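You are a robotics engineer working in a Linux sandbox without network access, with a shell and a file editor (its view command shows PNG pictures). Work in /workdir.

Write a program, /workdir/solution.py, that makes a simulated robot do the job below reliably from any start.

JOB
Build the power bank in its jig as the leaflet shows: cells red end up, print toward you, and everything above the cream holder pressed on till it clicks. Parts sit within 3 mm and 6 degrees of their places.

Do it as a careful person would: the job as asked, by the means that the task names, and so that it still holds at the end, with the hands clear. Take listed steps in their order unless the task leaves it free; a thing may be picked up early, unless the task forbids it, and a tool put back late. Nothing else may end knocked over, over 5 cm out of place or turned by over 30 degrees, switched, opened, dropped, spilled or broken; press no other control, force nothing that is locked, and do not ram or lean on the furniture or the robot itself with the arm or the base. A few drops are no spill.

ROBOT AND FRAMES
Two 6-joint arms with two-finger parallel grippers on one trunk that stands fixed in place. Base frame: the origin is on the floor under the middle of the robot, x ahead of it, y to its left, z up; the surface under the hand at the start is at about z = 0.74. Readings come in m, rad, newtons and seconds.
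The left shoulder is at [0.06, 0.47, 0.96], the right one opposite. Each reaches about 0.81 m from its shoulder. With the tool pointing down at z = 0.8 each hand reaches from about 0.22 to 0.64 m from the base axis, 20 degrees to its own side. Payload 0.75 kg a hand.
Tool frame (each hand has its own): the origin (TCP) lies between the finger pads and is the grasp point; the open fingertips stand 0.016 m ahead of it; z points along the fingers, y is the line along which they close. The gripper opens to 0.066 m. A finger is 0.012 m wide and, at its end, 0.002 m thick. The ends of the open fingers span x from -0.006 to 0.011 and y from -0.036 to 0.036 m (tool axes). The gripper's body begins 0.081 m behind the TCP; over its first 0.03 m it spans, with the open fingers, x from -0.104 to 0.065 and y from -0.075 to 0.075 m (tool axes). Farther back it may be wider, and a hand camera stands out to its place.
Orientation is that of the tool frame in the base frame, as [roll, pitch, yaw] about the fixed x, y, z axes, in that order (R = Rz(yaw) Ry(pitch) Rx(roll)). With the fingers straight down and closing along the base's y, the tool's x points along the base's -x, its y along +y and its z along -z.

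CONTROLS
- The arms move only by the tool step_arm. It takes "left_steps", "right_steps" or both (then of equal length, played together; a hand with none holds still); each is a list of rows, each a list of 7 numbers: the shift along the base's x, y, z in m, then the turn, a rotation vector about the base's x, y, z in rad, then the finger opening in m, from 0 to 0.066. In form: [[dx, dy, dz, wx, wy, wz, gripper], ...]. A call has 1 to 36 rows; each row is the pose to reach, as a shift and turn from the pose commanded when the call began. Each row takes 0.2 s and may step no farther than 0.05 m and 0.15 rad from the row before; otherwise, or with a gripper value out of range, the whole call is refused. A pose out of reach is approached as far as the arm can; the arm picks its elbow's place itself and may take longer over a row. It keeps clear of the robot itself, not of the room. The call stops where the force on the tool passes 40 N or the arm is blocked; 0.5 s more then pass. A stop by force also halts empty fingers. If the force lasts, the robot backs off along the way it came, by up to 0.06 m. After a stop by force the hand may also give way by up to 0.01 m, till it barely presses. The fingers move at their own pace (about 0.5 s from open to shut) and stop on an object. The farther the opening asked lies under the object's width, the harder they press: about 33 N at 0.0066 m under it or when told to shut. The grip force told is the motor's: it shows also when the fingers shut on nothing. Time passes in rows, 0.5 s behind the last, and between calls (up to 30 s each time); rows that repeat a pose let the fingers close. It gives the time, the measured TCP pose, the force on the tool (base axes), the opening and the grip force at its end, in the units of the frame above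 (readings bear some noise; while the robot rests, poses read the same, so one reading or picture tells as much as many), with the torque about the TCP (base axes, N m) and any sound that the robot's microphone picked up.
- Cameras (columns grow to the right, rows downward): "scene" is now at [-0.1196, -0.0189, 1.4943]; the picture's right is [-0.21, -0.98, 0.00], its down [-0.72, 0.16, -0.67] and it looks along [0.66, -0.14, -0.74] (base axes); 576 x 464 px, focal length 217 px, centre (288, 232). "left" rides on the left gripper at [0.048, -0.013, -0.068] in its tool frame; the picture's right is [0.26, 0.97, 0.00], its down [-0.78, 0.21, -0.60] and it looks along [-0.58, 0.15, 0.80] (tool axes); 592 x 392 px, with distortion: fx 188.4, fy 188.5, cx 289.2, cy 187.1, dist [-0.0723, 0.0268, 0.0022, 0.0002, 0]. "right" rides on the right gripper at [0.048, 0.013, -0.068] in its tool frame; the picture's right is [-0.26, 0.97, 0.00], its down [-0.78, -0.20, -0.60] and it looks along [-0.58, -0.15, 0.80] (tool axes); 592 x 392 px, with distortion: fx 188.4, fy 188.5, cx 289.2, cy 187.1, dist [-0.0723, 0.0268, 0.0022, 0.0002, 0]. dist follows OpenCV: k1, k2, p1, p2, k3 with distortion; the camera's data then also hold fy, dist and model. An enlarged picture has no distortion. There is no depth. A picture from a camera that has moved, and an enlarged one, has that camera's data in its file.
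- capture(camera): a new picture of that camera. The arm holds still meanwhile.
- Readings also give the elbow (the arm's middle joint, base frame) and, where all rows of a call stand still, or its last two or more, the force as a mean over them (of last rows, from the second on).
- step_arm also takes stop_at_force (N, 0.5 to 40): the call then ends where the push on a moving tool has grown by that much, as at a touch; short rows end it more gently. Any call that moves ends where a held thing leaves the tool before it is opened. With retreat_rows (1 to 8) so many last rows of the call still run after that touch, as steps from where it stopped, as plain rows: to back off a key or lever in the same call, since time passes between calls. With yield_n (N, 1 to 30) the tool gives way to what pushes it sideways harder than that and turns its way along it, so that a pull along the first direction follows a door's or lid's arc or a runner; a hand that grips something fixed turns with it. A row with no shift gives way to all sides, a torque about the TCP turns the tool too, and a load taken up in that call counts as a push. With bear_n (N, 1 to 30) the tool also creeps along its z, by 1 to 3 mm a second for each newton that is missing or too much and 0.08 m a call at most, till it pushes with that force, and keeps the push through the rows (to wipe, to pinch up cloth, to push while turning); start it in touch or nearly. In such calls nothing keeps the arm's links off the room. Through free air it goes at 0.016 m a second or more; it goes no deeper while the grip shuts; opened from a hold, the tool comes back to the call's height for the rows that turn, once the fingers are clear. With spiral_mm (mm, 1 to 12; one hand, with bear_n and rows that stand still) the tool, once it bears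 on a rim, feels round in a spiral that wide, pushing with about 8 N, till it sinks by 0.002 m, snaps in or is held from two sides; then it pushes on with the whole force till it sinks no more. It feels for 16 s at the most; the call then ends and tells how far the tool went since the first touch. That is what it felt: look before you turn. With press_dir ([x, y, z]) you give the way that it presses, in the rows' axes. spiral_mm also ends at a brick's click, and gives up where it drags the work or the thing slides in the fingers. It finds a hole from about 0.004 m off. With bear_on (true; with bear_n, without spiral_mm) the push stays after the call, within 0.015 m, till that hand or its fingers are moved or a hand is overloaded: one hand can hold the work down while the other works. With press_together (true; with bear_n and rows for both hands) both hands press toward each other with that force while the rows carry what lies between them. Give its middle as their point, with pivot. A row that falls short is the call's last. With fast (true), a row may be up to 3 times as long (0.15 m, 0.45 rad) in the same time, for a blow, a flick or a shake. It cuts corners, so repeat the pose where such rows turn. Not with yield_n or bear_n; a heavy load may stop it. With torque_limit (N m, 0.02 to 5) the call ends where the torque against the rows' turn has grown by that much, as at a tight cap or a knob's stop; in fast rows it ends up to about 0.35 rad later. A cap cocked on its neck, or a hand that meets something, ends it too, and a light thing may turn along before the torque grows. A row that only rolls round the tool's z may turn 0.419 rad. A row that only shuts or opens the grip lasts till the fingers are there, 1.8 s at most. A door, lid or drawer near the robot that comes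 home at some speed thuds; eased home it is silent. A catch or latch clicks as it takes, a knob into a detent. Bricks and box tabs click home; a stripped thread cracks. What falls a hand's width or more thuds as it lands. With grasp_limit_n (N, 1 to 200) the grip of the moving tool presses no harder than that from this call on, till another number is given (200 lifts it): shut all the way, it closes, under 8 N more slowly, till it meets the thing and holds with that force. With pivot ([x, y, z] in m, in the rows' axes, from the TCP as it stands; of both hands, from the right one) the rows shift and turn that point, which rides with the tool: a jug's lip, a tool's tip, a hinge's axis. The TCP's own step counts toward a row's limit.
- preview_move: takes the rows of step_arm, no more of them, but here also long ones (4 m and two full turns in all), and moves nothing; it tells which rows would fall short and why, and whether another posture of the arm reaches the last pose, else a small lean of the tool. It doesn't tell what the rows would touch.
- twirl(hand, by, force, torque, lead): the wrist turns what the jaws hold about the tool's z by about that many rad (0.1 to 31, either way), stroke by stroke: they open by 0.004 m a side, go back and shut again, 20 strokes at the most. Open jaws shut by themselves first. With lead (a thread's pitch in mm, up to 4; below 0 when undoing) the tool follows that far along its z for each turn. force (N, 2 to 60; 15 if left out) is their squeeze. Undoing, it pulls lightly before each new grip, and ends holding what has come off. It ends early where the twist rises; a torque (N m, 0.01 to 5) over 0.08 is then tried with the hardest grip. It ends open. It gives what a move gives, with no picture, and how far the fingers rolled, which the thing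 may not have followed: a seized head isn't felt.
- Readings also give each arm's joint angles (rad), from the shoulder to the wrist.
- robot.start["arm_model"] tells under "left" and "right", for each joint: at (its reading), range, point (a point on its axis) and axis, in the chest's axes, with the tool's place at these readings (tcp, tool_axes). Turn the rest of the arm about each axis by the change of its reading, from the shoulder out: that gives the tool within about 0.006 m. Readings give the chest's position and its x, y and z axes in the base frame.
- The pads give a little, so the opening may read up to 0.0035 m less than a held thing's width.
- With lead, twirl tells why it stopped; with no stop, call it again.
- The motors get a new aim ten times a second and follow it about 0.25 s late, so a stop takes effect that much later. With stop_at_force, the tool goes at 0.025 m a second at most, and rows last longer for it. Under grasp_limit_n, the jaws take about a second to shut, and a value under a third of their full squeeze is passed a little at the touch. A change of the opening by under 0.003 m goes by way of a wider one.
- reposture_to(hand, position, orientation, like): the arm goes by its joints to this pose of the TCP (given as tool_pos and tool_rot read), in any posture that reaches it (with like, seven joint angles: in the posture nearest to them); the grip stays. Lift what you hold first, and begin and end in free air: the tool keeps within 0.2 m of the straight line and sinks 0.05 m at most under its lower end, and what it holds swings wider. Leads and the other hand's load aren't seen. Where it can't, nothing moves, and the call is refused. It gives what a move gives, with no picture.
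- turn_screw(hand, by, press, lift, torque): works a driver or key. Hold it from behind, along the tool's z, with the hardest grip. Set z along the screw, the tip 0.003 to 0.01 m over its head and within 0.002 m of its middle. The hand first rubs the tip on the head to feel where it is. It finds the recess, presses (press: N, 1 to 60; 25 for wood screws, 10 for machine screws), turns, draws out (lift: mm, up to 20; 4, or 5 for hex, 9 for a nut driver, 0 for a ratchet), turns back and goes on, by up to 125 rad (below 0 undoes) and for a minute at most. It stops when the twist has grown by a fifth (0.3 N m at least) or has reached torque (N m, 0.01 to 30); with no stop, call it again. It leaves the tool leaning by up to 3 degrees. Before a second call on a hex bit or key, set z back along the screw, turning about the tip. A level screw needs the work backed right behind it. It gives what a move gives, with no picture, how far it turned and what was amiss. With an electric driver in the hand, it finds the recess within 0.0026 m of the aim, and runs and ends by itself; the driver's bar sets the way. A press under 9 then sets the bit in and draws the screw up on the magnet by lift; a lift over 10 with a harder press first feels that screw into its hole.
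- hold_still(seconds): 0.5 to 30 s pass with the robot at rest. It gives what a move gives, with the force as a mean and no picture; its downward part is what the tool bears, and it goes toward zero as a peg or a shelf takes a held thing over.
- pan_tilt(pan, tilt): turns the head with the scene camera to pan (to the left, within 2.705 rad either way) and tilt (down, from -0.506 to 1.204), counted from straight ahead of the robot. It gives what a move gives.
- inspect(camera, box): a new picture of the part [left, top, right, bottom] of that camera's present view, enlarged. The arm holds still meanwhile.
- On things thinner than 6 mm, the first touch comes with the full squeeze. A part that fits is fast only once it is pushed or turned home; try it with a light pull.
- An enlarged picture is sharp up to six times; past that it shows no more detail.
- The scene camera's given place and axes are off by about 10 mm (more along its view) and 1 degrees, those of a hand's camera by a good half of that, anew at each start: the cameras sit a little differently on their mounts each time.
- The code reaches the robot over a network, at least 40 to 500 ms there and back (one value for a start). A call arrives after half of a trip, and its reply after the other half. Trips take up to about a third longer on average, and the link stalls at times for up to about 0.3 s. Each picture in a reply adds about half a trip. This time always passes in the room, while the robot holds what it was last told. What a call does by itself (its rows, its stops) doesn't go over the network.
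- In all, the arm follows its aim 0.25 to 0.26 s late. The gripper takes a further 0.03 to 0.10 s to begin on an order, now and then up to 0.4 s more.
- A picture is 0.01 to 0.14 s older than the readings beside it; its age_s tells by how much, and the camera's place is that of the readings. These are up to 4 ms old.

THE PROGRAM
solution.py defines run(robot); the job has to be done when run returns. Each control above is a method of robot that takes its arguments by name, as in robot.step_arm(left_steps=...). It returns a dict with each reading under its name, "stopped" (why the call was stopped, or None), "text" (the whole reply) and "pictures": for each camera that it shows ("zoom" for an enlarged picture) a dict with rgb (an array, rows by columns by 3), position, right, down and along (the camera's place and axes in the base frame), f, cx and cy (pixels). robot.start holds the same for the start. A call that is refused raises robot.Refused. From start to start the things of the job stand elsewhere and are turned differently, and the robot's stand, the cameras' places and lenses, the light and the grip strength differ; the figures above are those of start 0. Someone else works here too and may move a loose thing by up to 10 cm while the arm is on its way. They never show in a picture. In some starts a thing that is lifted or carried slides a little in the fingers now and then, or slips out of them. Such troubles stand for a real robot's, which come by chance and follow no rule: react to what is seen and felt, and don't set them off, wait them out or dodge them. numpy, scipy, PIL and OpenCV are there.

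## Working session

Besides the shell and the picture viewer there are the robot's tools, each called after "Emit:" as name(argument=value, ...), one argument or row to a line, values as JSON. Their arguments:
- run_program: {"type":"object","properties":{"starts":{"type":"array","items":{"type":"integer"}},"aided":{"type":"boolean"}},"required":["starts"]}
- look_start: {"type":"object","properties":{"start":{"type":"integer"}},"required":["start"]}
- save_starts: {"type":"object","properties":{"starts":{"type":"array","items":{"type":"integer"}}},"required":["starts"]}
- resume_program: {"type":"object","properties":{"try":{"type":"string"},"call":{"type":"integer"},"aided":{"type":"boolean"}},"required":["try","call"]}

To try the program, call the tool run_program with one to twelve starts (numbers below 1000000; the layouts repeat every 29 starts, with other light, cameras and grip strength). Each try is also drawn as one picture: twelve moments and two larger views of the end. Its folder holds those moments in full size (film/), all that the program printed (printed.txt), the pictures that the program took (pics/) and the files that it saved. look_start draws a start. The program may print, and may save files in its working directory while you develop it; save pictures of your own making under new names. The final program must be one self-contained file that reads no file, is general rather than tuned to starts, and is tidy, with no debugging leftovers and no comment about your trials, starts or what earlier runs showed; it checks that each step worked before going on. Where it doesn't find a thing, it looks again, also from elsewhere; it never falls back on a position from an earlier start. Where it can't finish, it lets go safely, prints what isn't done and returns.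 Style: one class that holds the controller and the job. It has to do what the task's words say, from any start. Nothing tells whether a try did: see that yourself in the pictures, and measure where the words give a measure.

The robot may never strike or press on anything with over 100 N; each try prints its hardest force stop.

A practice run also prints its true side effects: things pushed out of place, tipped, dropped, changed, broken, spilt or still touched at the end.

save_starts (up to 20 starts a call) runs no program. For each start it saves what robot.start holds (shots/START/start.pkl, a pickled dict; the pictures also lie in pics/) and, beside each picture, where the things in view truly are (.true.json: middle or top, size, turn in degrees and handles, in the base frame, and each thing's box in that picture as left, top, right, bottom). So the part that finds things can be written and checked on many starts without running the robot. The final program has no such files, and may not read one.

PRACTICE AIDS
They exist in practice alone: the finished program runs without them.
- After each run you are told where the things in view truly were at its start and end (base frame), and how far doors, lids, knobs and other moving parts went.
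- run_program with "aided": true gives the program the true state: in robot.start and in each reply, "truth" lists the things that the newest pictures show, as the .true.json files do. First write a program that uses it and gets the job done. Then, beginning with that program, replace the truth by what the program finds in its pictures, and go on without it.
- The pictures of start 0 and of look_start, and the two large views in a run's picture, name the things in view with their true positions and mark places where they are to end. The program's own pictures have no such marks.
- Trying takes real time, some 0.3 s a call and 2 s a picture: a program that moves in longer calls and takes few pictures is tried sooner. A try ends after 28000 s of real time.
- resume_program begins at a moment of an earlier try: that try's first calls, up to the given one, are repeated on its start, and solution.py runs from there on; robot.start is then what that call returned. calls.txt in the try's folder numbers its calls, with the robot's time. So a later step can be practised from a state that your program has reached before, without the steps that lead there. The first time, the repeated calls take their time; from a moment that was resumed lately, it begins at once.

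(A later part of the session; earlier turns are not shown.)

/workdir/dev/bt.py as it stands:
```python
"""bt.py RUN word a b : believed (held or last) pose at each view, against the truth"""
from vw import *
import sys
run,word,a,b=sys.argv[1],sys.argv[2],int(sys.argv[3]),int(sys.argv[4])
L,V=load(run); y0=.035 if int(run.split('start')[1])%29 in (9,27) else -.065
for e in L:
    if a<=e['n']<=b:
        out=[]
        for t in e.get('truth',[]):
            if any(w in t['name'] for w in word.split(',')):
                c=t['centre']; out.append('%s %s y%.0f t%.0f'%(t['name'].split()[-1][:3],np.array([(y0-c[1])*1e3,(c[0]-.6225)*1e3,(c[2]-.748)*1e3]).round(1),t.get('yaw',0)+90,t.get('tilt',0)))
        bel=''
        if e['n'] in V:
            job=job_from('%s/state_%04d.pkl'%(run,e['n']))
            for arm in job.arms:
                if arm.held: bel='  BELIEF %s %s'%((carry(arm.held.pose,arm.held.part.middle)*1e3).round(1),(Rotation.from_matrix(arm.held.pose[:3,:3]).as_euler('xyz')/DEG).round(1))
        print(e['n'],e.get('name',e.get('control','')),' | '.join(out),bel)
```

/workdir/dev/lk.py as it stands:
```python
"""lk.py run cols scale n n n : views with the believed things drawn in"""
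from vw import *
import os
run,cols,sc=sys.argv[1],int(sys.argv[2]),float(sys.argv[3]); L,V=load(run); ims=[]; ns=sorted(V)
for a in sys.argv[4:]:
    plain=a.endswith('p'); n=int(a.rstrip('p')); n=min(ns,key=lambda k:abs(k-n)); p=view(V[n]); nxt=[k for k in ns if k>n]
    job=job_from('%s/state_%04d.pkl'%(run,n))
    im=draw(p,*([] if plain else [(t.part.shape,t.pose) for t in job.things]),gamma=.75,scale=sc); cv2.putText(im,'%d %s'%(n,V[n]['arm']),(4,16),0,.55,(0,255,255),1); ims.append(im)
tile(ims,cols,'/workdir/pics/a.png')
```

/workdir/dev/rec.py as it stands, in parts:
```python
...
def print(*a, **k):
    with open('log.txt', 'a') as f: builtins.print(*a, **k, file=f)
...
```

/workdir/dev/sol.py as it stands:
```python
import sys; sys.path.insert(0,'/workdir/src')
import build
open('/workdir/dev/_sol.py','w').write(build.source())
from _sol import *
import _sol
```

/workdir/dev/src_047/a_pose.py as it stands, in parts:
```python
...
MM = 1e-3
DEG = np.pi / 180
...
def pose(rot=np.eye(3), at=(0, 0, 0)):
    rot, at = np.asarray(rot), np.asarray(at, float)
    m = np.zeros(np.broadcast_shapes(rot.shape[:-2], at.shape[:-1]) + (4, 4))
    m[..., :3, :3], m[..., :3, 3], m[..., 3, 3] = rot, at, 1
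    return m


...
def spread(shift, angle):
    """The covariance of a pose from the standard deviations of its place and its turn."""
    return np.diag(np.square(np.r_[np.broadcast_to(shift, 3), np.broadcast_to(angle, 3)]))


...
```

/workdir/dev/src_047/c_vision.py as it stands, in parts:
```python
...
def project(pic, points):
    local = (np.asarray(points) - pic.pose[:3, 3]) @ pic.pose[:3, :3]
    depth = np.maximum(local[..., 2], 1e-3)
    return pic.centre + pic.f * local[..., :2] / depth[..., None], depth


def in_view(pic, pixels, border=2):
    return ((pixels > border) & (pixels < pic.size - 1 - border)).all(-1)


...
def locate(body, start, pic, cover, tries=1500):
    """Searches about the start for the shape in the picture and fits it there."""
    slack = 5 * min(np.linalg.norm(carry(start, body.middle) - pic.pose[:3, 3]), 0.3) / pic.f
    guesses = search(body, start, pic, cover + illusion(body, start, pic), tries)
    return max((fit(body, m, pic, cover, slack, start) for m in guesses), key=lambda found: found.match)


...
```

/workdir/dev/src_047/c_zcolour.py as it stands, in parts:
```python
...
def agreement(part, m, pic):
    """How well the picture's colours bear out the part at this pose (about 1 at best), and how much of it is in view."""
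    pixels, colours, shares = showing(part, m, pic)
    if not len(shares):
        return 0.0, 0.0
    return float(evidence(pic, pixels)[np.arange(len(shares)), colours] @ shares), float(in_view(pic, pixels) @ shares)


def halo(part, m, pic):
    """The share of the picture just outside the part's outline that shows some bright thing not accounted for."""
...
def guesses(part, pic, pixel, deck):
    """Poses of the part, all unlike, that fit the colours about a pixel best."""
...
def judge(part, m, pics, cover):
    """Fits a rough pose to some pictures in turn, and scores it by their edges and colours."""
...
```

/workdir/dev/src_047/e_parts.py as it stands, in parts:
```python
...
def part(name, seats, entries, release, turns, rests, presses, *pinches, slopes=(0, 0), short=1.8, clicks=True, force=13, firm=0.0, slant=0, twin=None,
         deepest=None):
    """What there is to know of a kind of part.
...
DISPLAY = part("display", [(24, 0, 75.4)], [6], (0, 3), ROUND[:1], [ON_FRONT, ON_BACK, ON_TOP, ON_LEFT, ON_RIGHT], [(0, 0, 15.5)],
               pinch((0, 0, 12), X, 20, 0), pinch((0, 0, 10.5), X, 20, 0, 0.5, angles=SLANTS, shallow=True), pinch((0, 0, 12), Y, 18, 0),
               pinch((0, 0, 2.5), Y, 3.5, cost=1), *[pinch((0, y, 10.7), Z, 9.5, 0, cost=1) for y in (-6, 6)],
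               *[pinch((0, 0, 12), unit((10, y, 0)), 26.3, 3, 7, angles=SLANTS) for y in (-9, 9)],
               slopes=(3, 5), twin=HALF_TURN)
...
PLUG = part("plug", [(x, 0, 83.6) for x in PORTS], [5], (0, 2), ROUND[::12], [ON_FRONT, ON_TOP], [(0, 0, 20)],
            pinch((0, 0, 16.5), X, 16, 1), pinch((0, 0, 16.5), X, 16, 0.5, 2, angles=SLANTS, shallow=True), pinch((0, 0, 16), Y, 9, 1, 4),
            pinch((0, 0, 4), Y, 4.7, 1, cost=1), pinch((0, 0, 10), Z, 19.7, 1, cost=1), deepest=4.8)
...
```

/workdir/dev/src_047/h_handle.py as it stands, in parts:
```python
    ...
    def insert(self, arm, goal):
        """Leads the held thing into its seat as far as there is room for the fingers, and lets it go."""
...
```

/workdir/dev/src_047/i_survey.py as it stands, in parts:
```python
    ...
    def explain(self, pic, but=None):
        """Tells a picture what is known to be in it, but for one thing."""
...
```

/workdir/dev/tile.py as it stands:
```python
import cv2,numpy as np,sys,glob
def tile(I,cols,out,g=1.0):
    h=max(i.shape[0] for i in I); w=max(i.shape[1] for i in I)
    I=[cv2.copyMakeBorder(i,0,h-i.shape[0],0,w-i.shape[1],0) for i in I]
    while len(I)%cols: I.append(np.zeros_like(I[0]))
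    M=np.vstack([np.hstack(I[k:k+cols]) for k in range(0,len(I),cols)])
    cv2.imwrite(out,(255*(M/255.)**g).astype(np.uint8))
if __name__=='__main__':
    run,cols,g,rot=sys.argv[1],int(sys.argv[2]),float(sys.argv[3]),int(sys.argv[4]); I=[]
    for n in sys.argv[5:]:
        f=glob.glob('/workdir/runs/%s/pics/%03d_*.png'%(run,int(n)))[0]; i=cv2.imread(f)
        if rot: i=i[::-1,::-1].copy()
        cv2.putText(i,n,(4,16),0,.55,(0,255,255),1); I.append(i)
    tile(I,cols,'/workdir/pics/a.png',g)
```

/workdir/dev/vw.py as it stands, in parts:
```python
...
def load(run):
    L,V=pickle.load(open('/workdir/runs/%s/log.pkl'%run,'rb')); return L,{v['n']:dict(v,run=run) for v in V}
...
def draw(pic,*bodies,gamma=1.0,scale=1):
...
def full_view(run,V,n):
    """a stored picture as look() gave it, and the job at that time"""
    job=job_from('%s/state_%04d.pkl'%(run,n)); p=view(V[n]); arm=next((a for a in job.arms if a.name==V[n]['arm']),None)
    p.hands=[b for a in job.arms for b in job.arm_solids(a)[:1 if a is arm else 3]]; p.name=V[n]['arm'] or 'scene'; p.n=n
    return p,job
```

```bash
cd /workdir; cat src/i_survey.py; cd dev; ./py bt.py 047_start415 display 686 790 | awk '{k=$0; sub(/^[0-9]+ [a-z_]* /,"",k); if(k!=p && length(k)>10) print; p=k}' | cut -c1-160 | head -70
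```

```text
    # ------------------------------------------------------------ finding the parts

    def balance(self, pic):
        """Learns a camera's colour cast from the mat in a picture."""
        points = np.insert(np.mgrid[-0.39:0.39:0.01, -0.2:0.1:0.01].reshape(2, -1).T, 2, 0, axis=1)
        pixels = project(pic, points)[0]
        seen = in_view(pic, pixels)
        seen[seen] = ~hidden(points[seen], pic.pose[:3, 3], np.vstack([pic.blockers, placed((FIXTURES, EYE)).planes]))
        if seen.any():
            self.mat_colours[pic.name] = np.vstack([self.mat_colours.get(pic.name, np.zeros((0, 3))), lookup(pic.smooth, pixels[seen])])

    def explain(self, pic, but=None):
        """Tells a picture what is known to be in it, but for one thing."""
        known = self.lying(but) + [(BASE, EYE)]
        pic.gain = np.float32(MAT_COLOUR / np.median(self.mat_colours.get(pic.name, [MAT_COLOUR]), axis=0))
        pic.blockers = placed(*pic.hands, *known, (FIXTURES, EYE), (PLATFORM, self.room)).planes
        pic.stack, pic.cover = placed((self.stack(), EYE)), about(spread(1.5 * MM, 0.003), EYE, -0.1 * Y)
        pic.expected[:] = 0
        expect(pic, MAT, EYE)
        pic.expected |= np.uint16(2) * (cv2.erode(pic.expected, np.ones((13, 13))) == 0)
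        for body, m in known + [(FIXTURES, EYE)]:
            expect(pic, body, m)
        for body, m in pic.hands + [(WALLS, EYE), (PLATFORM, self.room)]:
            expect(pic, body, m, True)
        return pic

    def overview(self):
        """Pictures of the whole table from the scene camera."""
        for arm in self.arms:
            self.park(arm)
        return [self.look(None, box_corners((self.midline + x, -0.13, 0.01), (0.2, 0.27, 0.02))) for x in (-0.34, 0, 0.34)]

    def peer(self, points, facing=Z, but=None, sights=None):
        """A near picture of some points, if may be from the side that they face, by a hand that stays high over the table."""
        middle, options, sights = points.mean(0), [], points if sights is None else sights
        hiders, solids = placed(*self.lying(but), (BASE, EYE), (PLATFORM, self.room)).planes, self.obstacles()
        nearest = max(0.19, 1.1 * np.ptp(points, axis=0).max())
        for arm in self.arms:
            joints = np.vstack([self.vantages(arm, middle, nearest + more, (0, 65 * DEG), 700) for more in (0, 0.04, 0.09, 0.16)])
            tools = self.tool(arm, joints)
            eyes = (tools @ arm.eye)[:, :3, 3]
            costs = 12 * np.linalg.norm(eyes - middle, axis=1) - 5 * unit(eyes - middle) @ facing + 0.2 * np.abs(joints - arm.joints).sum(1)
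            costs += self.random.uniform(0, 0.5 * self.mishaps, len(costs)) + 6 * np.mean([hidden(eyes, sight, hiders) for sight in sights[::len(sights) // 16 + 1]], 0)
            best = cheapest(np.where(carry(tools, SKIN[::4, :3])[..., 2].min(1) > 0.105, costs, np.inf), 60)
            best = best[self.arm_gaps(arm, joints[best], solids) > 0.015] if len(best) else best
            options += [(costs[i], arm, joints[i]) for i in best]
        if not options:
            raise Snag("no camera gets near enough")
        _, arm, joints = min(options, key=lambda option: option[0])
        self.park(self.other(arm))
        self.travel(arm, joints, wary=True)
        if arm.width < 0.03 and not arm.held:
            self.grip(arm, 0.045)
        return self.look(arm, points)

    def loose(self, part=None):
        return [thing for thing in self.things if not thing.seated and part in (None, thing.part)]

    def missing(self):
        return [part for part in PARTS if sum(thing.part is part for thing in self.things) < len(part.seats)]

    def forget(self, thing):
        self.things = [each for each in self.things if each is not thing]
        self.last_seen[thing.part.name] = thing.pose[:3, 3]

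    def recognise(self, pics, more=()):
        """Looks in some pictures for the missing parts, with more pictures to bear them out.

        It adds those that it is sure of to the things, and tells the doubtful ones, the likeliest first."""
        grids, doubts, views = [], [], [self.explain(pic) for pic in (*pics, *more)]
        for pic in pics:
            pixels = np.moveaxis(np.mgrid[1:pic.size[1] - 1:2, 1:pic.size[0] - 1:2][::-1], 0, -1).astype(float)
            spots = ray_to_level(pic, pixels, 0.01)
            near = ((spots[..., :2] > AREA[0]) & (spots[..., :2] < AREA[1])).all(-1)
            grids.append(Record(pic=pic, pixels=pixels, spots=spots, near=near, like=likeness(pic.smooth[1:-1:2, 1:-1:2] * pic.gain)))
        for colour in ("slate", "cream", "teal", "red", "green", "black", "orange", "white"):
            kinds, tried = [part for part in PARTS if part.colour == colour], []
            size = min(part.size.max() for part in kinds)
            least = np.inf if len(kinds) > 1 else 1.25
            while len(tried) < 3 + 4 * (least == np.inf) and any(part.colour == colour for part in self.missing()):
                strength, first, pixel, spot = max((blob(grid, colour, size, tried) for grid in grids), key=lambda seed: seed[0])
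                if strength < 0.07:
                    break
                seeing = [first] + [pic for pic in views if pic is not first and in_view(pic, project(pic, spot)[0], -20)][:2]
                found = max((identify(part, seeing, pixel) for part in kinds), key=lambda each: each.score)
                print("    ", first.name, colour, "%.2f" % strength, (spot * 1e3).round(), "%.2f" % found.score, found.part.name if found.score else "")  #D
                if found.score < least:
                    tried.append(spot)
                    doubts.append(found)
                    continue
                self.things.append(found)
                for pic in views:
                    expect(pic, found.part.shape, found.pose)
                    pic.blockers = np.vstack([pic.blockers, placed((found.part.shape, found.pose)).planes])
        return sorted((doubt for doubt in doubts if doubt.score > 0.5), key=lambda doubt: -doubt.score)

    def scrutinise(self, guess, scene):
        """What a guess turns out to be from near by, and the picture that shows it."""
        part, middle = guess.part, carry(guess.pose, guess.part.middle)
        frame, facing = box_corners(middle, part.size.max() / 2 + np.array([0.02, 0.02, 0])), unit(Z - 0.5 * unit(middle * [1, 1, 0] + 0.6 * Y))
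        pic = self.peer(frame, facing, guess, carry(guess.pose, part.skin.points))
        views = [self.explain(each, guess) for each in [pic] + scene if in_view(each, project(each, middle)[0], 10)][:2]
        options = [identify(kind, views, project(views[0], middle)[0]) for kind in PARTS if kind.colour == part.colour and views]
        options = [each for each in options if each.score > 0 and not self.doubles(each, guess)]
        return max([judge(part, guess.pose, views, spread(3 * MM, 0.06))] + options, key=lambda each: each.score), pic

    def doubles(self, guess, but):
        """Whether a guess is just another known thing of its kind."""
        part = guess.part
        return any(np.linalg.norm(carry(thing.pose, part.middle) - carry(guess.pose, part.middle)) < 0.7 * part.size.min()
                   for thing in self.things if thing.part is part and thing is not but)

    def clear_up(self, doubts, scene):
        """Takes a near look at doubtful things while parts of their colour are missing."""
        for guess in doubts:
            if any(part.colour == guess.part.colour for part in self.missing()) and self.is_vacant(guess):
                found = self.scrutinise(guess, scene)[0]
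                print("   doubt", guess.part.name, "%.2f" % guess.score, (guess.pose[:3, 3] * 1e3).round(), found.part.name, "%.2f" % found.score)  #D
                if found.score > (1.1 if found.part.colour == "white" else 0.85) and self.is_vacant(found):
                    self.things.append(found)

    def is_vacant(self, guess):
        """Whether no known thing lies where a guess has its middle."""
        return distances(carry(guess.pose, guess.part.middle), placed(*self.lying())) > 0.3 * min(guess.part.size.min(), 0.02)

    def check_things(self, pics):
        """Forgets the loose things that the pictures no longer show where they were."""
        for thing in self.loose():
            middle = carry(thing.pose, thing.part.middle)
            views = [self.explain(pic, thing) for pic in pics if in_view(pic, project(pic, middle)[0], 10)][:1]
            check = judge(thing.part, thing.pose, views, spread(MM, 0.02))
            if check.seen > 0.4 and check.score < 0.6 and not self.on_stack(thing):
                print("   gone", thing.part.name, "%.2f" % check.score)  #D
                self.forget(thing)

    def search_for(self, part, scene):
        """Goes over the table with the hands' cameras till a part is found, first where it was lost or may be hidden."""
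        spots = np.insert(np.mgrid[-0.52:0.53:0.02, -0.44:0.15:0.02].reshape(2, -1).T, 2, 0.005, axis=1)
        solids = placed(*self.lying(), (BASE, EYE), (FIXTURES, EYE))
        spots = spots[distances(spots, solids) > 2 * MM]
        wanted = 1.0 + 20 * hidden(spots, scene[0].pose[:3, 3], self.explain(scene[0]).blockers)
        wanted *= 1 + 3 * (np.linalg.norm(spots - self.last_seen.get(part.name, Z), axis=1) < 0.13)
        near = np.abs(spots[:, None] - spots).max(2) < 0.105
        for _ in range(30):
            if self.loose(part) or not wanted.any():
                break
            best = ((near @ wanted) * (wanted > 0)).argmax()
            group = near[best] & (wanted >= wanted[near[best]].max())
            try:
                pic = self.peer(np.vstack([spots[group] + side * 0.02 for side in (-X - Y, X + Y)]), sights=spots[group])
                self.clear_up([guess for guess in self.recognise([pic], scene) if guess.part.colour == part.colour], scene)
                wanted[in_view(pic, project(pic, spots)[0], 10) & ~hidden(spots, pic.pose[:3, 3], pic.blockers) & near[best]] = 0
            except Snag:
                wanted[group] = 0
            wanted[best] = 0
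            wanted[group] //= 4

    def survey(self, part):
        """Brings the knowledge of the loose things up to date, and searches hard for a part that is needed now.

        If it could not be found before, the things of its colour are looked at anew."""
        for thing in self.loose() if self.mishaps % 2 and not self.loose(part) else ():
            if thing.part.colour == part.colour:
                self.forget(thing)
        for looks_left in (2, 1, 0):
            scene = self.overview()
            self.check_things(scene)
            if not looks_left or not self.missing() or len(self.things) >= self.most_found and self.loose(part):
                break
            self.clear_up(self.recognise(scene), scene)
        self.search_for(part, scene)
        self.most_found = len(self.things)
        return scene

    def examine(self, thing, scene):
        """Makes sure from near by how a thing lies."""
        part, middle = thing.part, carry(thing.pose, thing.part.middle)
        found, pic = self.scrutinise(thing, scene)
        print("   examined", part.name, "%.2f" % found.score, (offset(thing.pose, found.pose) * 1e3).round(1), "tilt %.0f" % (np.arccos(found.pose[2, 2]) / DEG))  #D
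        if found.score < (0.55 if self.on_stack(thing) else 0.75) or found.part is not part:
            self.forget(thing)
            raise Snag("the %s is not where it was" % part.name)
        alike = [found.pose] if part.twin is None else [found.pose, found.pose @ part.twin]
        thing.pose, thing.votes = min(alike, key=lambda m: apart(part, m, thing.pose)), 0
        told = self.face(thing, pic)
        if part is SHELL:
            outward = unit(middle - self.arms[int(middle[0] < self.midline)].base[:3, 3])
            for m in sorted((thing.pose, thing.pose @ HALF_TURN), key=lambda m: -m[:3, 1] @ outward):
                with suppress(Snag):
                    told = told or self.face(thing, self.explain(self.peer(carry(m, box_corners((0, -0.038, 0.05), (0.04, 0, 0.025))), -m[:3, 1], thing), thing))

    def face(self, thing, pic):
        """Lets a picture vote between a thing's pose and its twin of the same outline; tells whether it had a say."""
        part = thing.part
        vote = 0 if part.twin is None else np.sign(marked(part, thing.pose, pic) - marked(part, thing.pose @ part.twin, pic))
        if part.twin is not None: print("   vote", part.name, vote, thing.votes, pic.n)  #D
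        thing.votes = min(thing.votes + vote, 2)
        if vote < 0 and thing.votes <= 0:
            self.put(thing, thing.pose @ part.twin)
            thing.votes = 1
        return vote != 0
686  dis [  19.  -302.5   91. ] y48 t104 
687  dis [  19.  -302.5   90. ] y48 t104 
689  dis [  19.  -302.5   90. ] y48 t104   BELIEF [  17.9 -302.9   90.1] [-115.    52.6   46.8]
690  dis [  19.  -302.5   90. ] y48 t104 
692  dis [  32.  -163.5  152. ] y36 t61 
693  dis [ 26.    0.5 126. ] y20 t3 
694  dis [24.  -2.5 99. ] y20 t4 
695  dis [24.  -2.5 99. ] y20 t4   BELIEF [24.5 -1.6 99. ] [-1.1  3.1 -0. ]
696  dis [21.  -1.5 91. ] y20 t5 
697  dis [23.  -0.5 96. ] y20 t4 
698  dis [27.   1.5 90. ] y47 t26 
699  dis [ 29.    0.5 101. ] y48 t30 
700  dis [ 29.    0.5 100. ] y48 t30   BELIEF [27.5 -1.  98.2] [-0.9  2.9 -0.3]
701  dis [26.   0.5 98. ] y48 t31 
702  dis [26.   2.5 98. ] y48 t30 
703  dis [25.   1.5 97. ] y48 t30 
704  dis [28.   1.5 90. ] y48 t26 
705  dis [ 28.    1.5 100. ] y48 t30 
706  dis [26.   0.5 96. ] y48 t30 
707  dis [25.   0.5 96. ] y48 t30 
708  dis [25.   0.5 96. ] y48 t31 
709  dis [25.   1.5 99. ] y48 t30 
710  dis [28.   2.5 90. ] y48 t26 
711  dis [ 29.    3.5 102. ] y48 t30 
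712  dis [ 29.    3.5 102. ] y48 t30   BELIEF [27.5  1.7 99.5] [-0.7  2.9 -0.4]
713  dis [ 28.    3.5 102. ] y48 t30   BELIEF [26.9  1.5 99.5] [-0.8  2.9 -0.3]
714  dis [24.   0.5 91. ] y49 t31 
715  dis [24.   1.5 96. ] y49 t31 
716  dis [25.   1.5 99. ] y49 t31 
717  dis [25.  -0.5 94. ] y49 t31 
718  dis [25.   0.5 92. ] y49 t31 
719  dis [25.   0.5 99. ] y49 t31 
720  dis [27.   1.5 97. ] y49 t30 
721  dis [28.   2.5 90. ] y49 t27 
722  dis [28.   2.5 91. ] y49 t25 
723  dis [29.   2.5 96. ] y49 t31 
724  dis [25.   1.5 98. ] y49 t31 
725  dis [27.   4.5 91. ] y49 t26 
726  dis [28.   4.5 99. ] y49 t30 
727  dis [22.  -0.5 92. ] y49 t32 
728  dis [24.   1.5 91. ] y49 t31 
729  dis [25.   0.5 96. ] y49 t31 
730  dis [29.   1.5 90. ] y50 t30 
731  dis [29.   1.5 91. ] y51 t30 
732  dis [ 31.    4.5 107. ] y51 t35 
733  dis [ 31.    4.5 107. ] y51 t35   BELIEF [27.9  0.8 97.8] [-0.7  2.8 -0.2]
734  dis [ 29.    2.5 101. ] y51 t35   BELIEF [ 29.9   3.1 105.1] [-0.1  2.3 -0.1]
735  dis [24.  -0.5 92. ] y51 t36 
736  dis [24.  -0.5 91. ] y51 t36 
737  dis [24.   0.5 91. ] y51 t36 
738  dis [23.   0.5 90. ] y51 t36 
739  dis [27.   1.5 90. ] y52 t36 
740  dis [27.   0.5 90. ] y52 t36 
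741  dis [22.   0.5 91. ] y52 t40 
742  dis [22.  -1.5 92. ] y52 t41 
743  dis [22.  -0.5 91. ] y52 t40 
744  dis [23.  -0.5 91. ] y52 t40 
745  dis [26.   2.5 90. ] y52 t36 
746  dis [27.   0.5 91. ] y52 t36 
747  dis [22.   0.5 90. ] y52 t41 
748  dis [22.  -0.5 91. ] y52 t41 
749  dis [22.   0.5 90. ] y52 t41 
751  dis [25.   3.5 91. ] y52 t36 
752  dis [27.   1.5 90. ] y52 t36 
753  dis [27.   1.5 90. ] y52 t36   BELIEF [28.1  1.5 94.5] [ 3.4  0.2 -0.1]
754  dis [28.   0.5 90. ] y52 t36   BELIEF [27.  -0.6 87.7] [ 3.3  0.8 -0.4]
755  dis [23.   0.5 90. ] y51 t41 
756  dis [22.  -0.5 92. ] y51 t42 
757  dis [23.   0.5 95. ] y51 t41 
758  dis [23.  -0.5 99. ] y51 t41 
```

```bash
cd /workdir/dev; ./py bt.py 047_start415 display 770 800 | cut -c1-120 | tail -22; ls ../runs/047_start415 | grep "^v0[78]" | tr '\n' ' ' | cut -c1-600; grep -n "def identify" -B2 -A40 ../src/c_zcolour.py; grep -n "def judge" -A22 ../src/c_zcolour.py; grep -n "doubt plug 1\|examined\|^==" ../runs/047_start415/log.txt | tail -32
```

```text
779  dis [  42.  -331.5    2. ] y-25 t90 
780  dis [  42.  -331.5    2. ] y-25 t90 
781  dis [  42.  -331.5    2. ] y-25 t90 
782  dis [  42.  -331.5    2. ] y-25 t90 
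783  dis [  42.  -331.5    2. ] y-25 t90 
784  dis [  42.  -331.5    2. ] y-25 t90 
785  dis [  42.  -331.5    2. ] y-25 t90 
786  dis [  42.  -331.5    2. ] y-25 t90 
787  dis [  42.  -331.5    2. ] y-25 t90 
788  dis [  42.  -331.5    2. ] y-25 t90 
789  dis [  42.  -331.5    2. ] y-25 t90 
790  dis [  42.  -331.5    2. ] y-25 t90 
791  dis [  42.  -331.5    2. ] y-25 t90 
792  dis [  42.  -331.5    2. ] y-25 t90 
793  dis [  42.  -331.5    2. ] y-25 t90 
794  dis [  42.  -331.5    2. ] y-25 t90 
795  dis [  42.  -331.5    2. ] y-25 t90 
796  dis [  42.  -331.5    2. ] y-25 t90 
797  dis [  42.  -331.5    2. ] y-25 t90 
798  dis [  42.  -331.5    2. ] y-25 t90 
799  dis [  42.  -331.5    2. ] y-25 t90 
800  dis [  42.  -331.5    2. ] y-25 t90 
v0700.png v0712.png v0713.png v0733.png v0734.png v0753.png v0754.png v0780.png v0781.png v0782.png v0784.png v0787.png v0789.png v0790.png v0791.png v0794.png v0796.png v0797.png v0798.png v0800.png v0803.png v0805.png v0807.png v0810.png v0812.png v0814.png v0816.png v0818.png v0820.png v0822.png v0824.png v0826.png v0828.png v0831.png v0833.png v0835.png v0837.png v0840.png v0843.png v0846.png v0848.png v0850.png v0853.png v0856.png v0858.png v0861.png v0864.png v0867.png v0869.png v0871.png v0873.png v0876.png v0879.png v0882.png v0885.png v0887.png v0891.png v0892.png v0893.png v0895.png 
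149-
150-
151:def identify(part, pics, pixel):
152-    """The part's best pose at a pixel of the first picture."""
153-    cover = spread([0.04 * part.size.max() + MM] * 2 + [3 * MM], [0.08, 0.08, 0.1])
154-    heights = np.arange(0.12, 0.02, -MM)
155-    decks = heights[distances(ray_to_level(pics[0], pixel, heights), pics[0].stack) < 0]
156-    options = [judge(part, m, pics, cover) for deck in (None, *decks[:1]) for m in guesses(part, pics[0], pixel, deck) if not deck or over_jig(part, m)]
157-    best = max(options, key=lambda option: option.score, default=Record(part=part, score=-np.inf))
158-    if options and len(part.turns) == 1:
159-        options.append(judge(part, best.pose @ HALF_TURN, pics, spread(MM, 0.03)))
160-    return max(options, key=lambda option: option.score, default=best)
161-
162-
163-def face_colours(pic, m, points, normals, least=0.6):
164-    """The colours at points of something at pose m, if the picture shows enough of them well."""
165-    points, eye = carry(m, points), pic.pose[:3, 3]
166-    pixels = project(pic, points)[0]
167-    seen = in_view(pic, pixels) & ((unit(eye - points) @ m[:3, :3] * normals).sum(1) > 0.3) & ~hidden(points, eye, pic.blockers)
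168-    return lookup(pic.smooth, pixels[seen]) + 8 if seen.mean() > least else None
169-
170-
171-def marked(part, m, pic):
172-    """1 if the cell's red end, the board's ports, the display's stripe or the shell's print show where pose m has them.
173-
174-    -1 if they plainly do not, and 0 if the picture does not tell."""
175-    if part is BOARD:
176-        matches = [locate(part.shape, each, pic, spread(3 * MM, 0.04)).match for each in (m, m @ HALF_TURN)]
177-        return np.sign(matches[0] - matches[1]) if max(matches) > 0.6 and np.ptp(matches) > 0.15 else 0
178-    if part is CELL:
179-        colours = face_colours(pic, m, *RED_END, 0.12)
180-        return 0 if colours is None else np.sign(np.percentile(np.log(colours[:, 0] / colours[:, 1]), 85) - 0.25)
181-    if part is DISPLAY:
182-        both = [face_colours(pic, each, STRIPE, Z) for each in (m, m @ HALF_TURN)]
183-        blues = [np.median(np.log(colours[:, 2] / colours[:, 0])) for colours in both if colours is not None]
184-        return np.sign(blues[0] - blues[1]) if len(blues) == 2 and np.ptp(blues) > 0.25 else 0
185-    colours = face_colours(pic, m, PRINT, -Y) if part is SHELL else None
186-    if colours is None:
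187-        return 0
188-    light = np.log(colours.mean(1))
189-    return np.sign(np.percentile(np.abs(light[3:] - light[:-3]), 85) - 0.1)
133:def judge(part, m, pics, cover):
134-    """Fits a rough pose to some pictures in turn, and scores it by their edges and colours."""
135-    scores, weights = [0], [0.02]
136-    cover = about(cover, m, carry(m, part.middle))
137-    for pic in pics:
138-        found = locate(part.shape, m, pic, cover, 500)
139-        colour, seen = agreement(part, found.seems, pic)
140-        if seen > 0.15 and found.seen:
141-            weights.append(min(seen, 0.6) * (1 if pic.name == "scene" else 2))
142-            scores.append(found.match + colour / max(seen, 0.6) ** 0.5 - halo(part, found.seems, pic))
143-            if found.match > 0.4:
144-                m, cover = found.pose, found.cover + spread(0.3 * MM, 0.01)
145-                sight = pic.pose[:3, 3] - carry(m, part.middle)
146-                m = shifted(m, sight / sight[2] * max(sunk(part, m) - MM, 0))
147-    score = np.average(scores, weights=weights) - 0.3 * (part.name == "board" and m[2, 2] < 0)
148-    return Record(part=part, pose=m, cover=cover, score=score, seen=sum(weights), votes=0, seated=False, weighed=False)
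149-
150-
151-def identify(part, pics, pixel):
152-    """The part's best pose at a pixel of the first picture."""
153-    cover = spread([0.04 * part.size.max() + MM] * 2 + [3 * MM], [0.08, 0.08, 0.1])
154-    heights = np.arange(0.12, 0.02, -MM)
155-    decks = heights[distances(ray_to_level(pics[0], pixel, heights), pics[0].stack) < 0]
194:== cell [-13. -22.   4.] call 297 real 843 owed 0 try 0
195:   examined cell 1.53 [-0.4 -0.   1.5 16.2  8.7 13.2] tilt 0
219:== cell [-39. -22.   4.] call 327 real 897 owed 0 try 0
220:   examined cell 1.71 [-0.   0.9 -0.8 18.2 33.3 26. ] tilt 89
234:== cell [-39. -22.   4.] call 353 real 929 owed 0 try 1
236:   examined cell 1.74 [   0.2   -1.5    0.9   56.6 -171.1 -212.1] tilt 90
257:== holder [ 0.  0. 56.] call 384 real 972 owed 0 try 0
258:   examined holder 1.29 [ 0.3  0.1 -0.2 -0.3 -0.   0.1] tilt 0
276:== rail [  0. -22.  57.] call 413 real 1027 owed 0 try 0
277:   examined rail 1.44 [-1.5  1.6 -2.5 22.8 10.2 11.6] tilt 173
289:== rail [  0. -22.  57.] call 444 real 1100 owed 1 try 1
290:   examined rail 1.45 [    0.3    -3.3    -1.3    13.8     7.1 -3138.7] tilt 179
314:== rail [ 0. 22. 57.] call 489 real 1179 owed 0 try 0
315:   examined rail 1.41 [  0.2  -1.5   2.1  13.6 -50.5  -8.2] tilt 87
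356:== board [ 0.  0. 66.] call 566 real 1293 owed 0 try 0
357:   examined board 1.15 [-0.  -0.2  0.1 -6.4 18.8  8.1] tilt 2
398:== display [24.  0. 75.] call 632 real 1417 owed 0 try 0
399:   examined display 1.66 [ 0.3  1.4 -0.7 -1.4 -3.6 -2.6] tilt 1
463:== display [24.  0. 75.] call 779 real 1674 owed 1 try 1
472:   doubt plug 1.06 [  45. -332.   -8.] plug 1.30
566:== display [24.  0. 75.] call 890 real 2123 owed 1 try 2
685:== display [24.  0. 75.] call 1021 real 2534 owed 1 try 3
697:   doubt plug 1.57 [-135. -109.   -1.] plug 1.56
699:   doubt plug 1.22 [ 386. -177.   -1.] plug 1.43
700:   doubt plug 1.03 [  45. -332.   -8.] plug 1.23
824:== display [24.  0. 75.] call 1175 real 2851 owed 1 try 4
975:== display [24.  0. 75.] call 1342 real 3246 owed 1 try 5
983:   doubt plug 1.58 [-135. -109.   -1.] plug 1.62
984:   doubt plug 1.21 [ 386. -177.   -1.] plug 1.37
985:   doubt plug 1.05 [  45. -333.   -8.] display 1.05
994:   doubt plug 1.02 [  45. -331.   -9.] plug 1.34
1103:== display [24.  0. 75.] call 1504 real 3572 owed 1 try 6
```

```bash
cd /workdir/dev; ./py lk.py 047_start415 3 1 784p 700 712 734 753 754
```

```text
(no output)
```

View /workdir/pics/a.png

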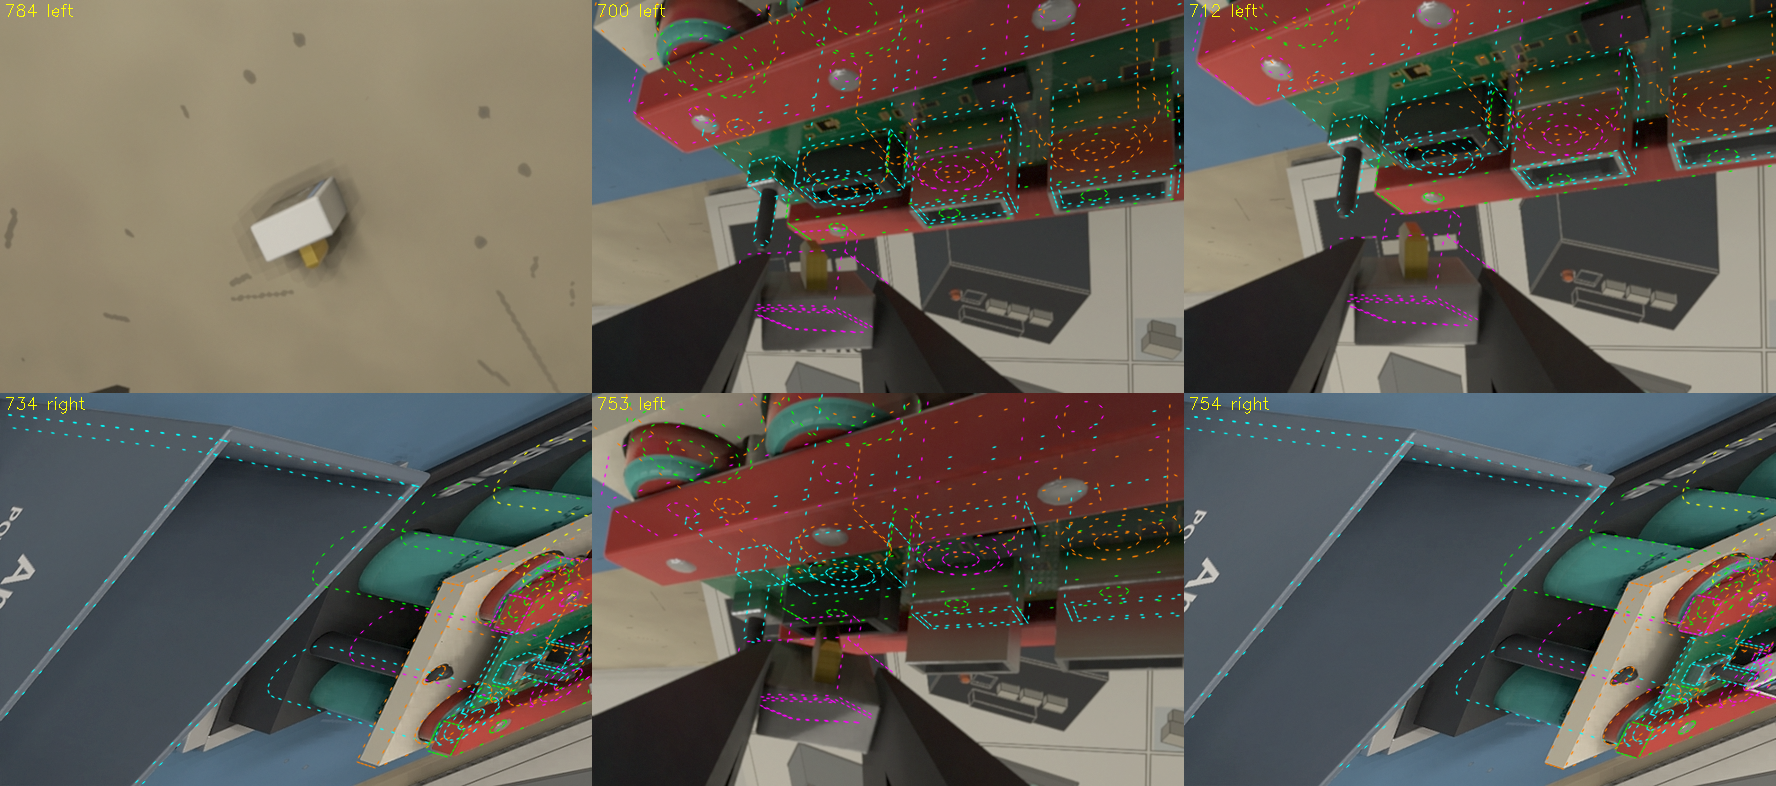

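```bash
cd /workdir/dev; sed -n 1,132p ../src/c_zcolour.py; grep -H "for 26.3" ../runs/047_*/log.txt /tmp/keep/046/*/log.txt | cut -c1-100
```

```text
# ---------------------------------------------------------------- colours

def likeness(rgb):
    """How likely each paint is to look like these white-balanced colours."""
    logs = np.log(rgb + 8)[..., None, :]
    tint, light = logs[..., ::2] - logs[..., 1:2], logs.mean(-1)
    pale, full, width, dark, bright = PAINTS[:, :2], PAINTS[:, 2:4], *PAINTS[:, 4:].T
    length = np.linalg.norm(full - pale, axis=1)
    along = np.clip(((tint - pale) * (full - pale)).sum(-1) / length ** 2, 0, 1)
    off = np.square(tint - pale - along[..., None] * (full - pale)).sum(-1) / width ** 2 + np.square((light - np.clip(light, dark, bright)) / 0.1)
    return (1 + off / 8) ** -5 / (2.5 * width * (length + 2.5 * width) * (bright - dark + 0.25))


def expect(pic, body, m, anything=False):
    """Marks the colours that a known shape gives to the picture."""
    extra = {each.colour for each in body.patches} - {None}
    for piece, corners in zip(body.solids, carry(m, body.corners)):
        depth = (corners - pic.pose[:3, 3]) @ pic.pose[:3, 2] - 0.01
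        front, behind = corners[depth > 0], corners[depth <= 0]
        if len(front):
            share = depth[depth > 0, None] / (depth[depth > 0, None] - depth[depth <= 0])
            cuts = front[:, None] + share[..., None] * (behind - front[:, None])
            pixels = project(pic, np.vstack([front, cuts.reshape(-1, 3)]))[0]
            names = COLOURS if anything else {piece.colour} | extra
            names = set(names).union(*[MAY_LOOK.get(name, ()) for name in names])
            hull = cv2.convexHull(pixels.astype(np.int32))
            mask = cv2.polylines(cv2.fillConvexPoly(np.zeros_like(pic.expected), hull, 1), [hull], True, 1, 5)
            pic.expected |= mask * np.uint16(sum(1 << COLOURS.index(name) for name in names))


def evidence(pic, pixels, like=None):
    """For each paint, from 1 where a pixel shows it unexpectedly to below 0 where it shows the bare mat or table."""
    like = likeness(lookup(pic.smooth, pixels) * pic.gain) if like is None else like
    col, row = np.moveaxis(np.clip(pixels.round().astype(int), 0, pic.size - 1), -1, 0)
    known = (pic.expected[row, col][..., None] >> np.arange(len(COLOURS), dtype=np.uint16)) & 1
    share = like * np.where(known, WONT, RARITY)
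    share /= share.sum(-1, keepdims=True) + 0.15
    return (np.minimum((share * (1 - known)) @ KINSHIP, 1) - 0.6 * share[..., :2].sum(-1, keepdims=True)) * in_view(pic, pixels, 0)[..., None]


def showing(part, m, pic, blocked=True):
    """The pixels and colours of the part's surface in a picture, and the share of its usual size that each stands for."""
    skin, eye = part.skin, carry(inverse(m), pic.pose[:3, 3])
    facing = (unit(eye - skin.points) * skin.normals).sum(1)
    index = np.flatnonzero(facing > 0.1)
    index = index[~hidden(skin.points[index] + 0.2 * MM * skin.normals[index], eye, part.shape.inner)]
    if blocked:
        index = index[~hidden(carry(m, skin.points[index]), pic.pose[:3, 3], pic.blockers)]
    return project(pic, carry(m, skin.points[index]))[0], skin.colours[index], facing[index] * 4 / len(skin.points)


def agreement(part, m, pic):
    """How well the picture's colours bear out the part at this pose (about 1 at best), and how much of it is in view."""
    pixels, colours, shares = showing(part, m, pic)
    if not len(shares):
        return 0.0, 0.0
    return float(evidence(pic, pixels)[np.arange(len(shares)), colours] @ shares), float(in_view(pic, pixels) @ shares)


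def halo(part, m, pic):
    """The share of the picture just outside the part's outline that shows some bright thing not accounted for."""
    pixels, depth = project(pic, carry(m, part.points))
    hull = cv2.convexHull(pixels.astype(np.float32))[:, 0]
    ends = np.vstack([hull, hull[:1]])
    lengths = np.r_[0, np.cumsum(np.linalg.norm(np.diff(ends, axis=0), axis=1))]
    rim = np.transpose([np.interp(np.arange(60) / 60 * lengths[-1], lengths, column) for column in ends.T])
    outward = unit((np.roll(rim, -1, 0) - np.roll(rim, 1, 0))[:, ::-1] * [1, -1])
    return float(np.maximum(evidence(pic, rim + outward * (2 + 1.5 * MM * pic.f / depth.mean()))[:, BRIGHT].max(1), 0).mean())


def ground(points):
    """The height of the mat or the table under each point."""
    mat = MAT.corners[0, :, :2]
    return TABLE * ((points[..., :2] < mat.min(0)) | (points[..., :2] > mat.max(0))).any(-1)


def sunk(part, m):
    """How far a part at this pose would reach into the mat or the table."""
    points = carry(m, part.points)
    return (ground(points) - points[:, 2]).max()


def over_jig(part, m):
    return (np.abs(carry(m, part.middle)[:2]) < BASE.size[:2] / 2 + 5 * MM).all()


def laid(part, attitudes, pic, pixels, deck):
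    """The part lying in these attitudes with its middle at these pixels, on a deck of some height or else on the ground."""
    points = carry(attitudes, part.points) - carry(attitudes, part.middle)[:, None]
    middles = ray_to_level(pic, pixels, (deck or TABLE / 2) - points[..., 2].min(1))
    for _ in range(2):
        middles = ray_to_level(pic, pixels, ((deck or ground(middles[:, None] + points)) - points[..., 2]).max(1))
    return shifted(attitudes, middles - carry(attitudes, part.middle))


def apart(part, a, b):
    """The least angle between two poses of a part, given that it looks alike after its turns."""
    return np.arccos(np.clip((((a @ part.turns)[..., :3, :3] * b[..., None, :3, :3]).sum((-1, -2)).max(-1) - 1) / 2, -1, 1))


def blob(grid, colour, size, tried):
    """The strongest patch of a colour and size in a picture's grid, away from the places already tried."""
    pic = grid.pic
    sharp = pic.f / np.median(project(pic, grid.spots[::20, ::20])[1])
    shown = np.maximum(evidence(pic, grid.pixels, grid.like)[..., COLOURS.index(colour)], 0) * grid.near
    blur = cv2.GaussianBlur(shown, (0, 0), 0.1 * size * sharp, borderType=cv2.BORDER_CONSTANT)
    for spot in tried:
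        blur[np.linalg.norm(grid.spots - spot, axis=2) < 0.5 * size + 0.01] = 0
    at = np.unravel_index(blur.argmax(), blur.shape)
    return blur[at], pic, grid.pixels[at], grid.spots[at]


def guesses(part, pic, pixel, deck):
    """Poses of the part, all unlike, that fit the colours about a pixel best."""
    poses, most = laid(part, part.attitudes, pic, pixel, deck), 6 if pic.name == "scene" else 12
    step = part.size.max() / 24 * pic.f / project(pic, poses[0, :3, 3])[1]
    fine = np.moveaxis(np.mgrid[-62:62, -62:62][::-1], 0, -1) / 2 + 0.25
    maps = evidence(pic, pixel + step * fine).reshape(62, 2, 62, 2, -1).mean((1, 3))
    shifts = np.mgrid[-10:11, -10:11].reshape(2, -1).T
    scores, best = np.zeros(len(poses)), np.zeros((len(poses), 2))
    for i, m in enumerate(poses):
        pixels, colours, shares = showing(part, m, pic, False)
        col, row = np.clip(((pixels - pixel) / step + 31).astype(int), 10, 51).T
        table = shares @ maps.take(((row * 62 + col) * len(COLOURS) + colours)[:, None] + shifts @ [1, 62] * len(COLOURS))
        scores[i], best[i] = table.max(), shifts[table.argmax()]
    poses, kept = laid(part, part.attitudes, pic, pixel + step * best, deck), []
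    for i in np.argsort(-scores):
        if len(kept) < most and scores[i] > max(0.5 * scores.max(), 0.1) and (apart(part, poses[i], poses[kept]) > 20 * DEG).all():
            kept.append(i)
    return poses[kept]


../runs/047_start415/log.txt:   opening 25.5 for 26.3
../runs/047_start424/log.txt:   opening 25.6 for 26.3
../runs/047_start433/log.txt:   opening 25.5 for 26.3
/tmp/keep/046/046_start47/log.txt:   opening 25.8 for 26.3
```

```bash
cd /workdir/dev; cat > /tmp/a4.py <<'E'
import sys; sys.path.insert(0,'/workdir/dev')
from vw import *
run='047_start415'
L,V=load(run)
print([(e['n'],round(e['left_gripper_width']*1e3,1)) for e in L if 688<=e['n']<=704 and 'left_gripper_width' in e])
print([(t['name'],t['centre']) for e in L for t in e.get('truth',[]) if 'plug' in t['name']][:3])
p,job=full_view(run,V,784)
sc=[full_view(run,V,n)[0] for n in (780,781,782)]
print([(t.part.name,(t.pose[:3,3]*1e3).round()) for t in job.things if not t.seated])
mid=np.array([42,-331.5,2])*MM
views=[job.explain(each) for each in [p]+sc if in_view(each,project(each,mid)[0],10)][:2]
ims=[]
for kind in (DISPLAY,PLUG):
    px=project(views[0],mid)[0]
    cover = spread([0.04 * kind.size.max() + MM] * 2 + [3 * MM], [0.08, 0.08, 0.1])
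    opts=[judge(kind,m,views,cover) for m in guesses(kind,views[0],px,None)]
    opts.sort(key=lambda o:-o.score)
    print(kind.name,[round(o.score,2) for o in opts])
    for o in opts[:2]:
        for v in views:
            f=locate(kind.shape,o.pose,v,spread(.3*MM,.01),500); print('   ',v.name,round(f.match,2),np.round(agreement(kind,f.seems,v),2),round(halo(kind,f.seems,v),2),'tilt',round(np.arccos(o.pose[2,2])/DEG))
        ims.append(draw(views[0],(kind.shape,o.pose),scale=3)[420:900,660:1140])
cv2.imwrite('/workdir/pics/a.png',np.hstack(ims))
E
./py /tmp/a4.py; for s in 424 433; do sed -n '/for 26.3/,/== shell/p' ../runs/047_start$s/log.txt | grep "peck\|seated\|Snag\|SOUND\|sunk" | cut -c1-140; done; sed -n '/for 26.3/,/== shell/p' /tmp/keep/046/046_start47/log.txt | grep "peck\|seated\|Snag\|SOUND\|sunk" | cut -c1-140
```

```text
[(688, 25.5), (690, 25.5), (691, 25.5), (692, 25.5), (693, 23.9), (694, 23.9), (696, 23.9), (697, 23.9), (698, 18.6), (699, 18.3), (701, 18.3), (702, 18.3), (703, 18.3), (704, 18.3)]
[]
[('lid', array([432., -76.,   0.])), ('button', array([  88., -171.,   -0.])), ('plug', array([-135., -110.,   -1.])), ('plug', array([ 386., -177.,   -1.])), ('plug', array([ 345., -298.,   -9.])), ('shell', array([180., -70.,  -1.]))]
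display [np.float64(1.19), np.float64(1.16), np.float64(1.14), np.float64(1.14), np.float64(0.99), np.float64(0.99), np.float64(0.98), np.float64(0.98), np.float64(0.9), np.float64(0.85), np.float64(0.48), np.float64(0.48)]
    left 0.77 [0.42 0.67] 0.0 tilt 91
    scene 0.69 [0.26 0.81] 0.0 tilt 91
    left 0.82 [0.4  0.71] 0.0 tilt 90
    scene 0.69 [0.24 0.83] 0.0 tilt 90
plug [np.float64(1.25), np.float64(0.95), np.float64(0.94), np.float64(0.84), np.float64(0.77), np.float64(0.75), np.float64(0.69), np.float64(0.62), np.float64(0.62), np.float64(0.59), np.float64(0.58), np.float64(0.4)]
    left 0.83 [0.57 0.58] 0.14 tilt 10
    scene 0.69 [0.46 0.64] 0.12 tilt 10
    left 0.35 [0.59 1.14] 0.01 tilt 81
    scene 0.4 [0.34 1.15] 0.0 tilt 81
   peck 717 [0. 0.] 1.1 [-1.2 -0.1  9.3] [-0.  -0.7  1.8] [-26. -16.  -5.] [10.3, 6.0, -2.8]
   sunk [-0.1 -0.7  2.2] [ 3.  4. -2.] [10.6, 7.7, -1.2]
   seated 0.91 [  0.2  -0.2   1.3 -16.7  -1.2   4.7]
  SOUND 738 heard snap
   seated 0.91 [ 0.2 -0.2  0.5 -4.7 -0.5 -1.3]
   peck 876 [0. 0.] 0.7 [-1.8  0.5 11.4] [ 1.6 -1.2  2.9] [-16. -12.  -2.] [15.6, 13.2, -2.5]
   sunk [ 1.3 -0.8  3.7] [ 5. -1. -1.] [15.7, 11.8, -3.5]
   peck 882 [0.  0.2] 1.0 [-1.8 -0.5 10.5] [ 1.4 -0.4  3.6] [-16. -12.   4.] [15.0, 14.2, -1.9]
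   sunk [ 1.2 -0.4  4. ] [1. 1. 0.] [16.2, 13.1, -4.1]
   peck 889 [0.  0.5] 2.0 [-1.  -0.7 13.3] [ 1.6 -0.8  2.8] [-20. -13.   2.] [15.5, 12.6, -3.7]
   sunk [ 1.4 -0.3  5.8] [3. 0. 5.] [14.1, 12.3, -4.0]
   peck 899 [0.  0.5] 1.0 [-1.5 -0.2 10.1] [ 0.9 -1.1  2.6] [-21. -17.   3.] [14.9, 13.5, -3.4]
   sunk [ 0.8 -0.3  4.9] [2. 3. 2.] [9.9, 8.3, -3.7]
   peck 906 [0.  0.5] 1.7 [-3.  -0.1 10.6] [ 1.1 -1.   2.4] [-21. -17.   3.] [15.3, 12.9, -4.0]
   sunk [ 0.7 -0.3  3.6] [ 1.  0. -2.] [13.9, 12.4, -4.8]
   seated 0.82 [  0.1   0.2   1.2 -10.4   3.  -18.5]
  SOUND 919 heard snap
   seated 0.89 [  0.    0.1   0.  -13.    8.7 -28.2]
   peck 695 [0. 0.] 0.9 [-1.3  0.5 10.9] [ 2.3 -0.   5.8] [-18. -10.  -1.] [9.2, 4.3, 0.4]
   peck 700 [ 0.  -0.2] 0.9 [-1.4  0.1 12.5] [ 1.  -0.1  2.2] [-21. -16.   3.] [10.8, 5.8, -2.1]
   sunk [1.5 0.1 2.7] [4. 2. 2.] [10.4, 5.2, -2.6]
   seated 0.90 [  0.3  -0.4   1.3 -10.4  -0.7  19. ]
  SOUND 715 heard snap
   seated 0.91 [ 0.1 -0.2  0.4 -2.7 -1.2 18. ]
```

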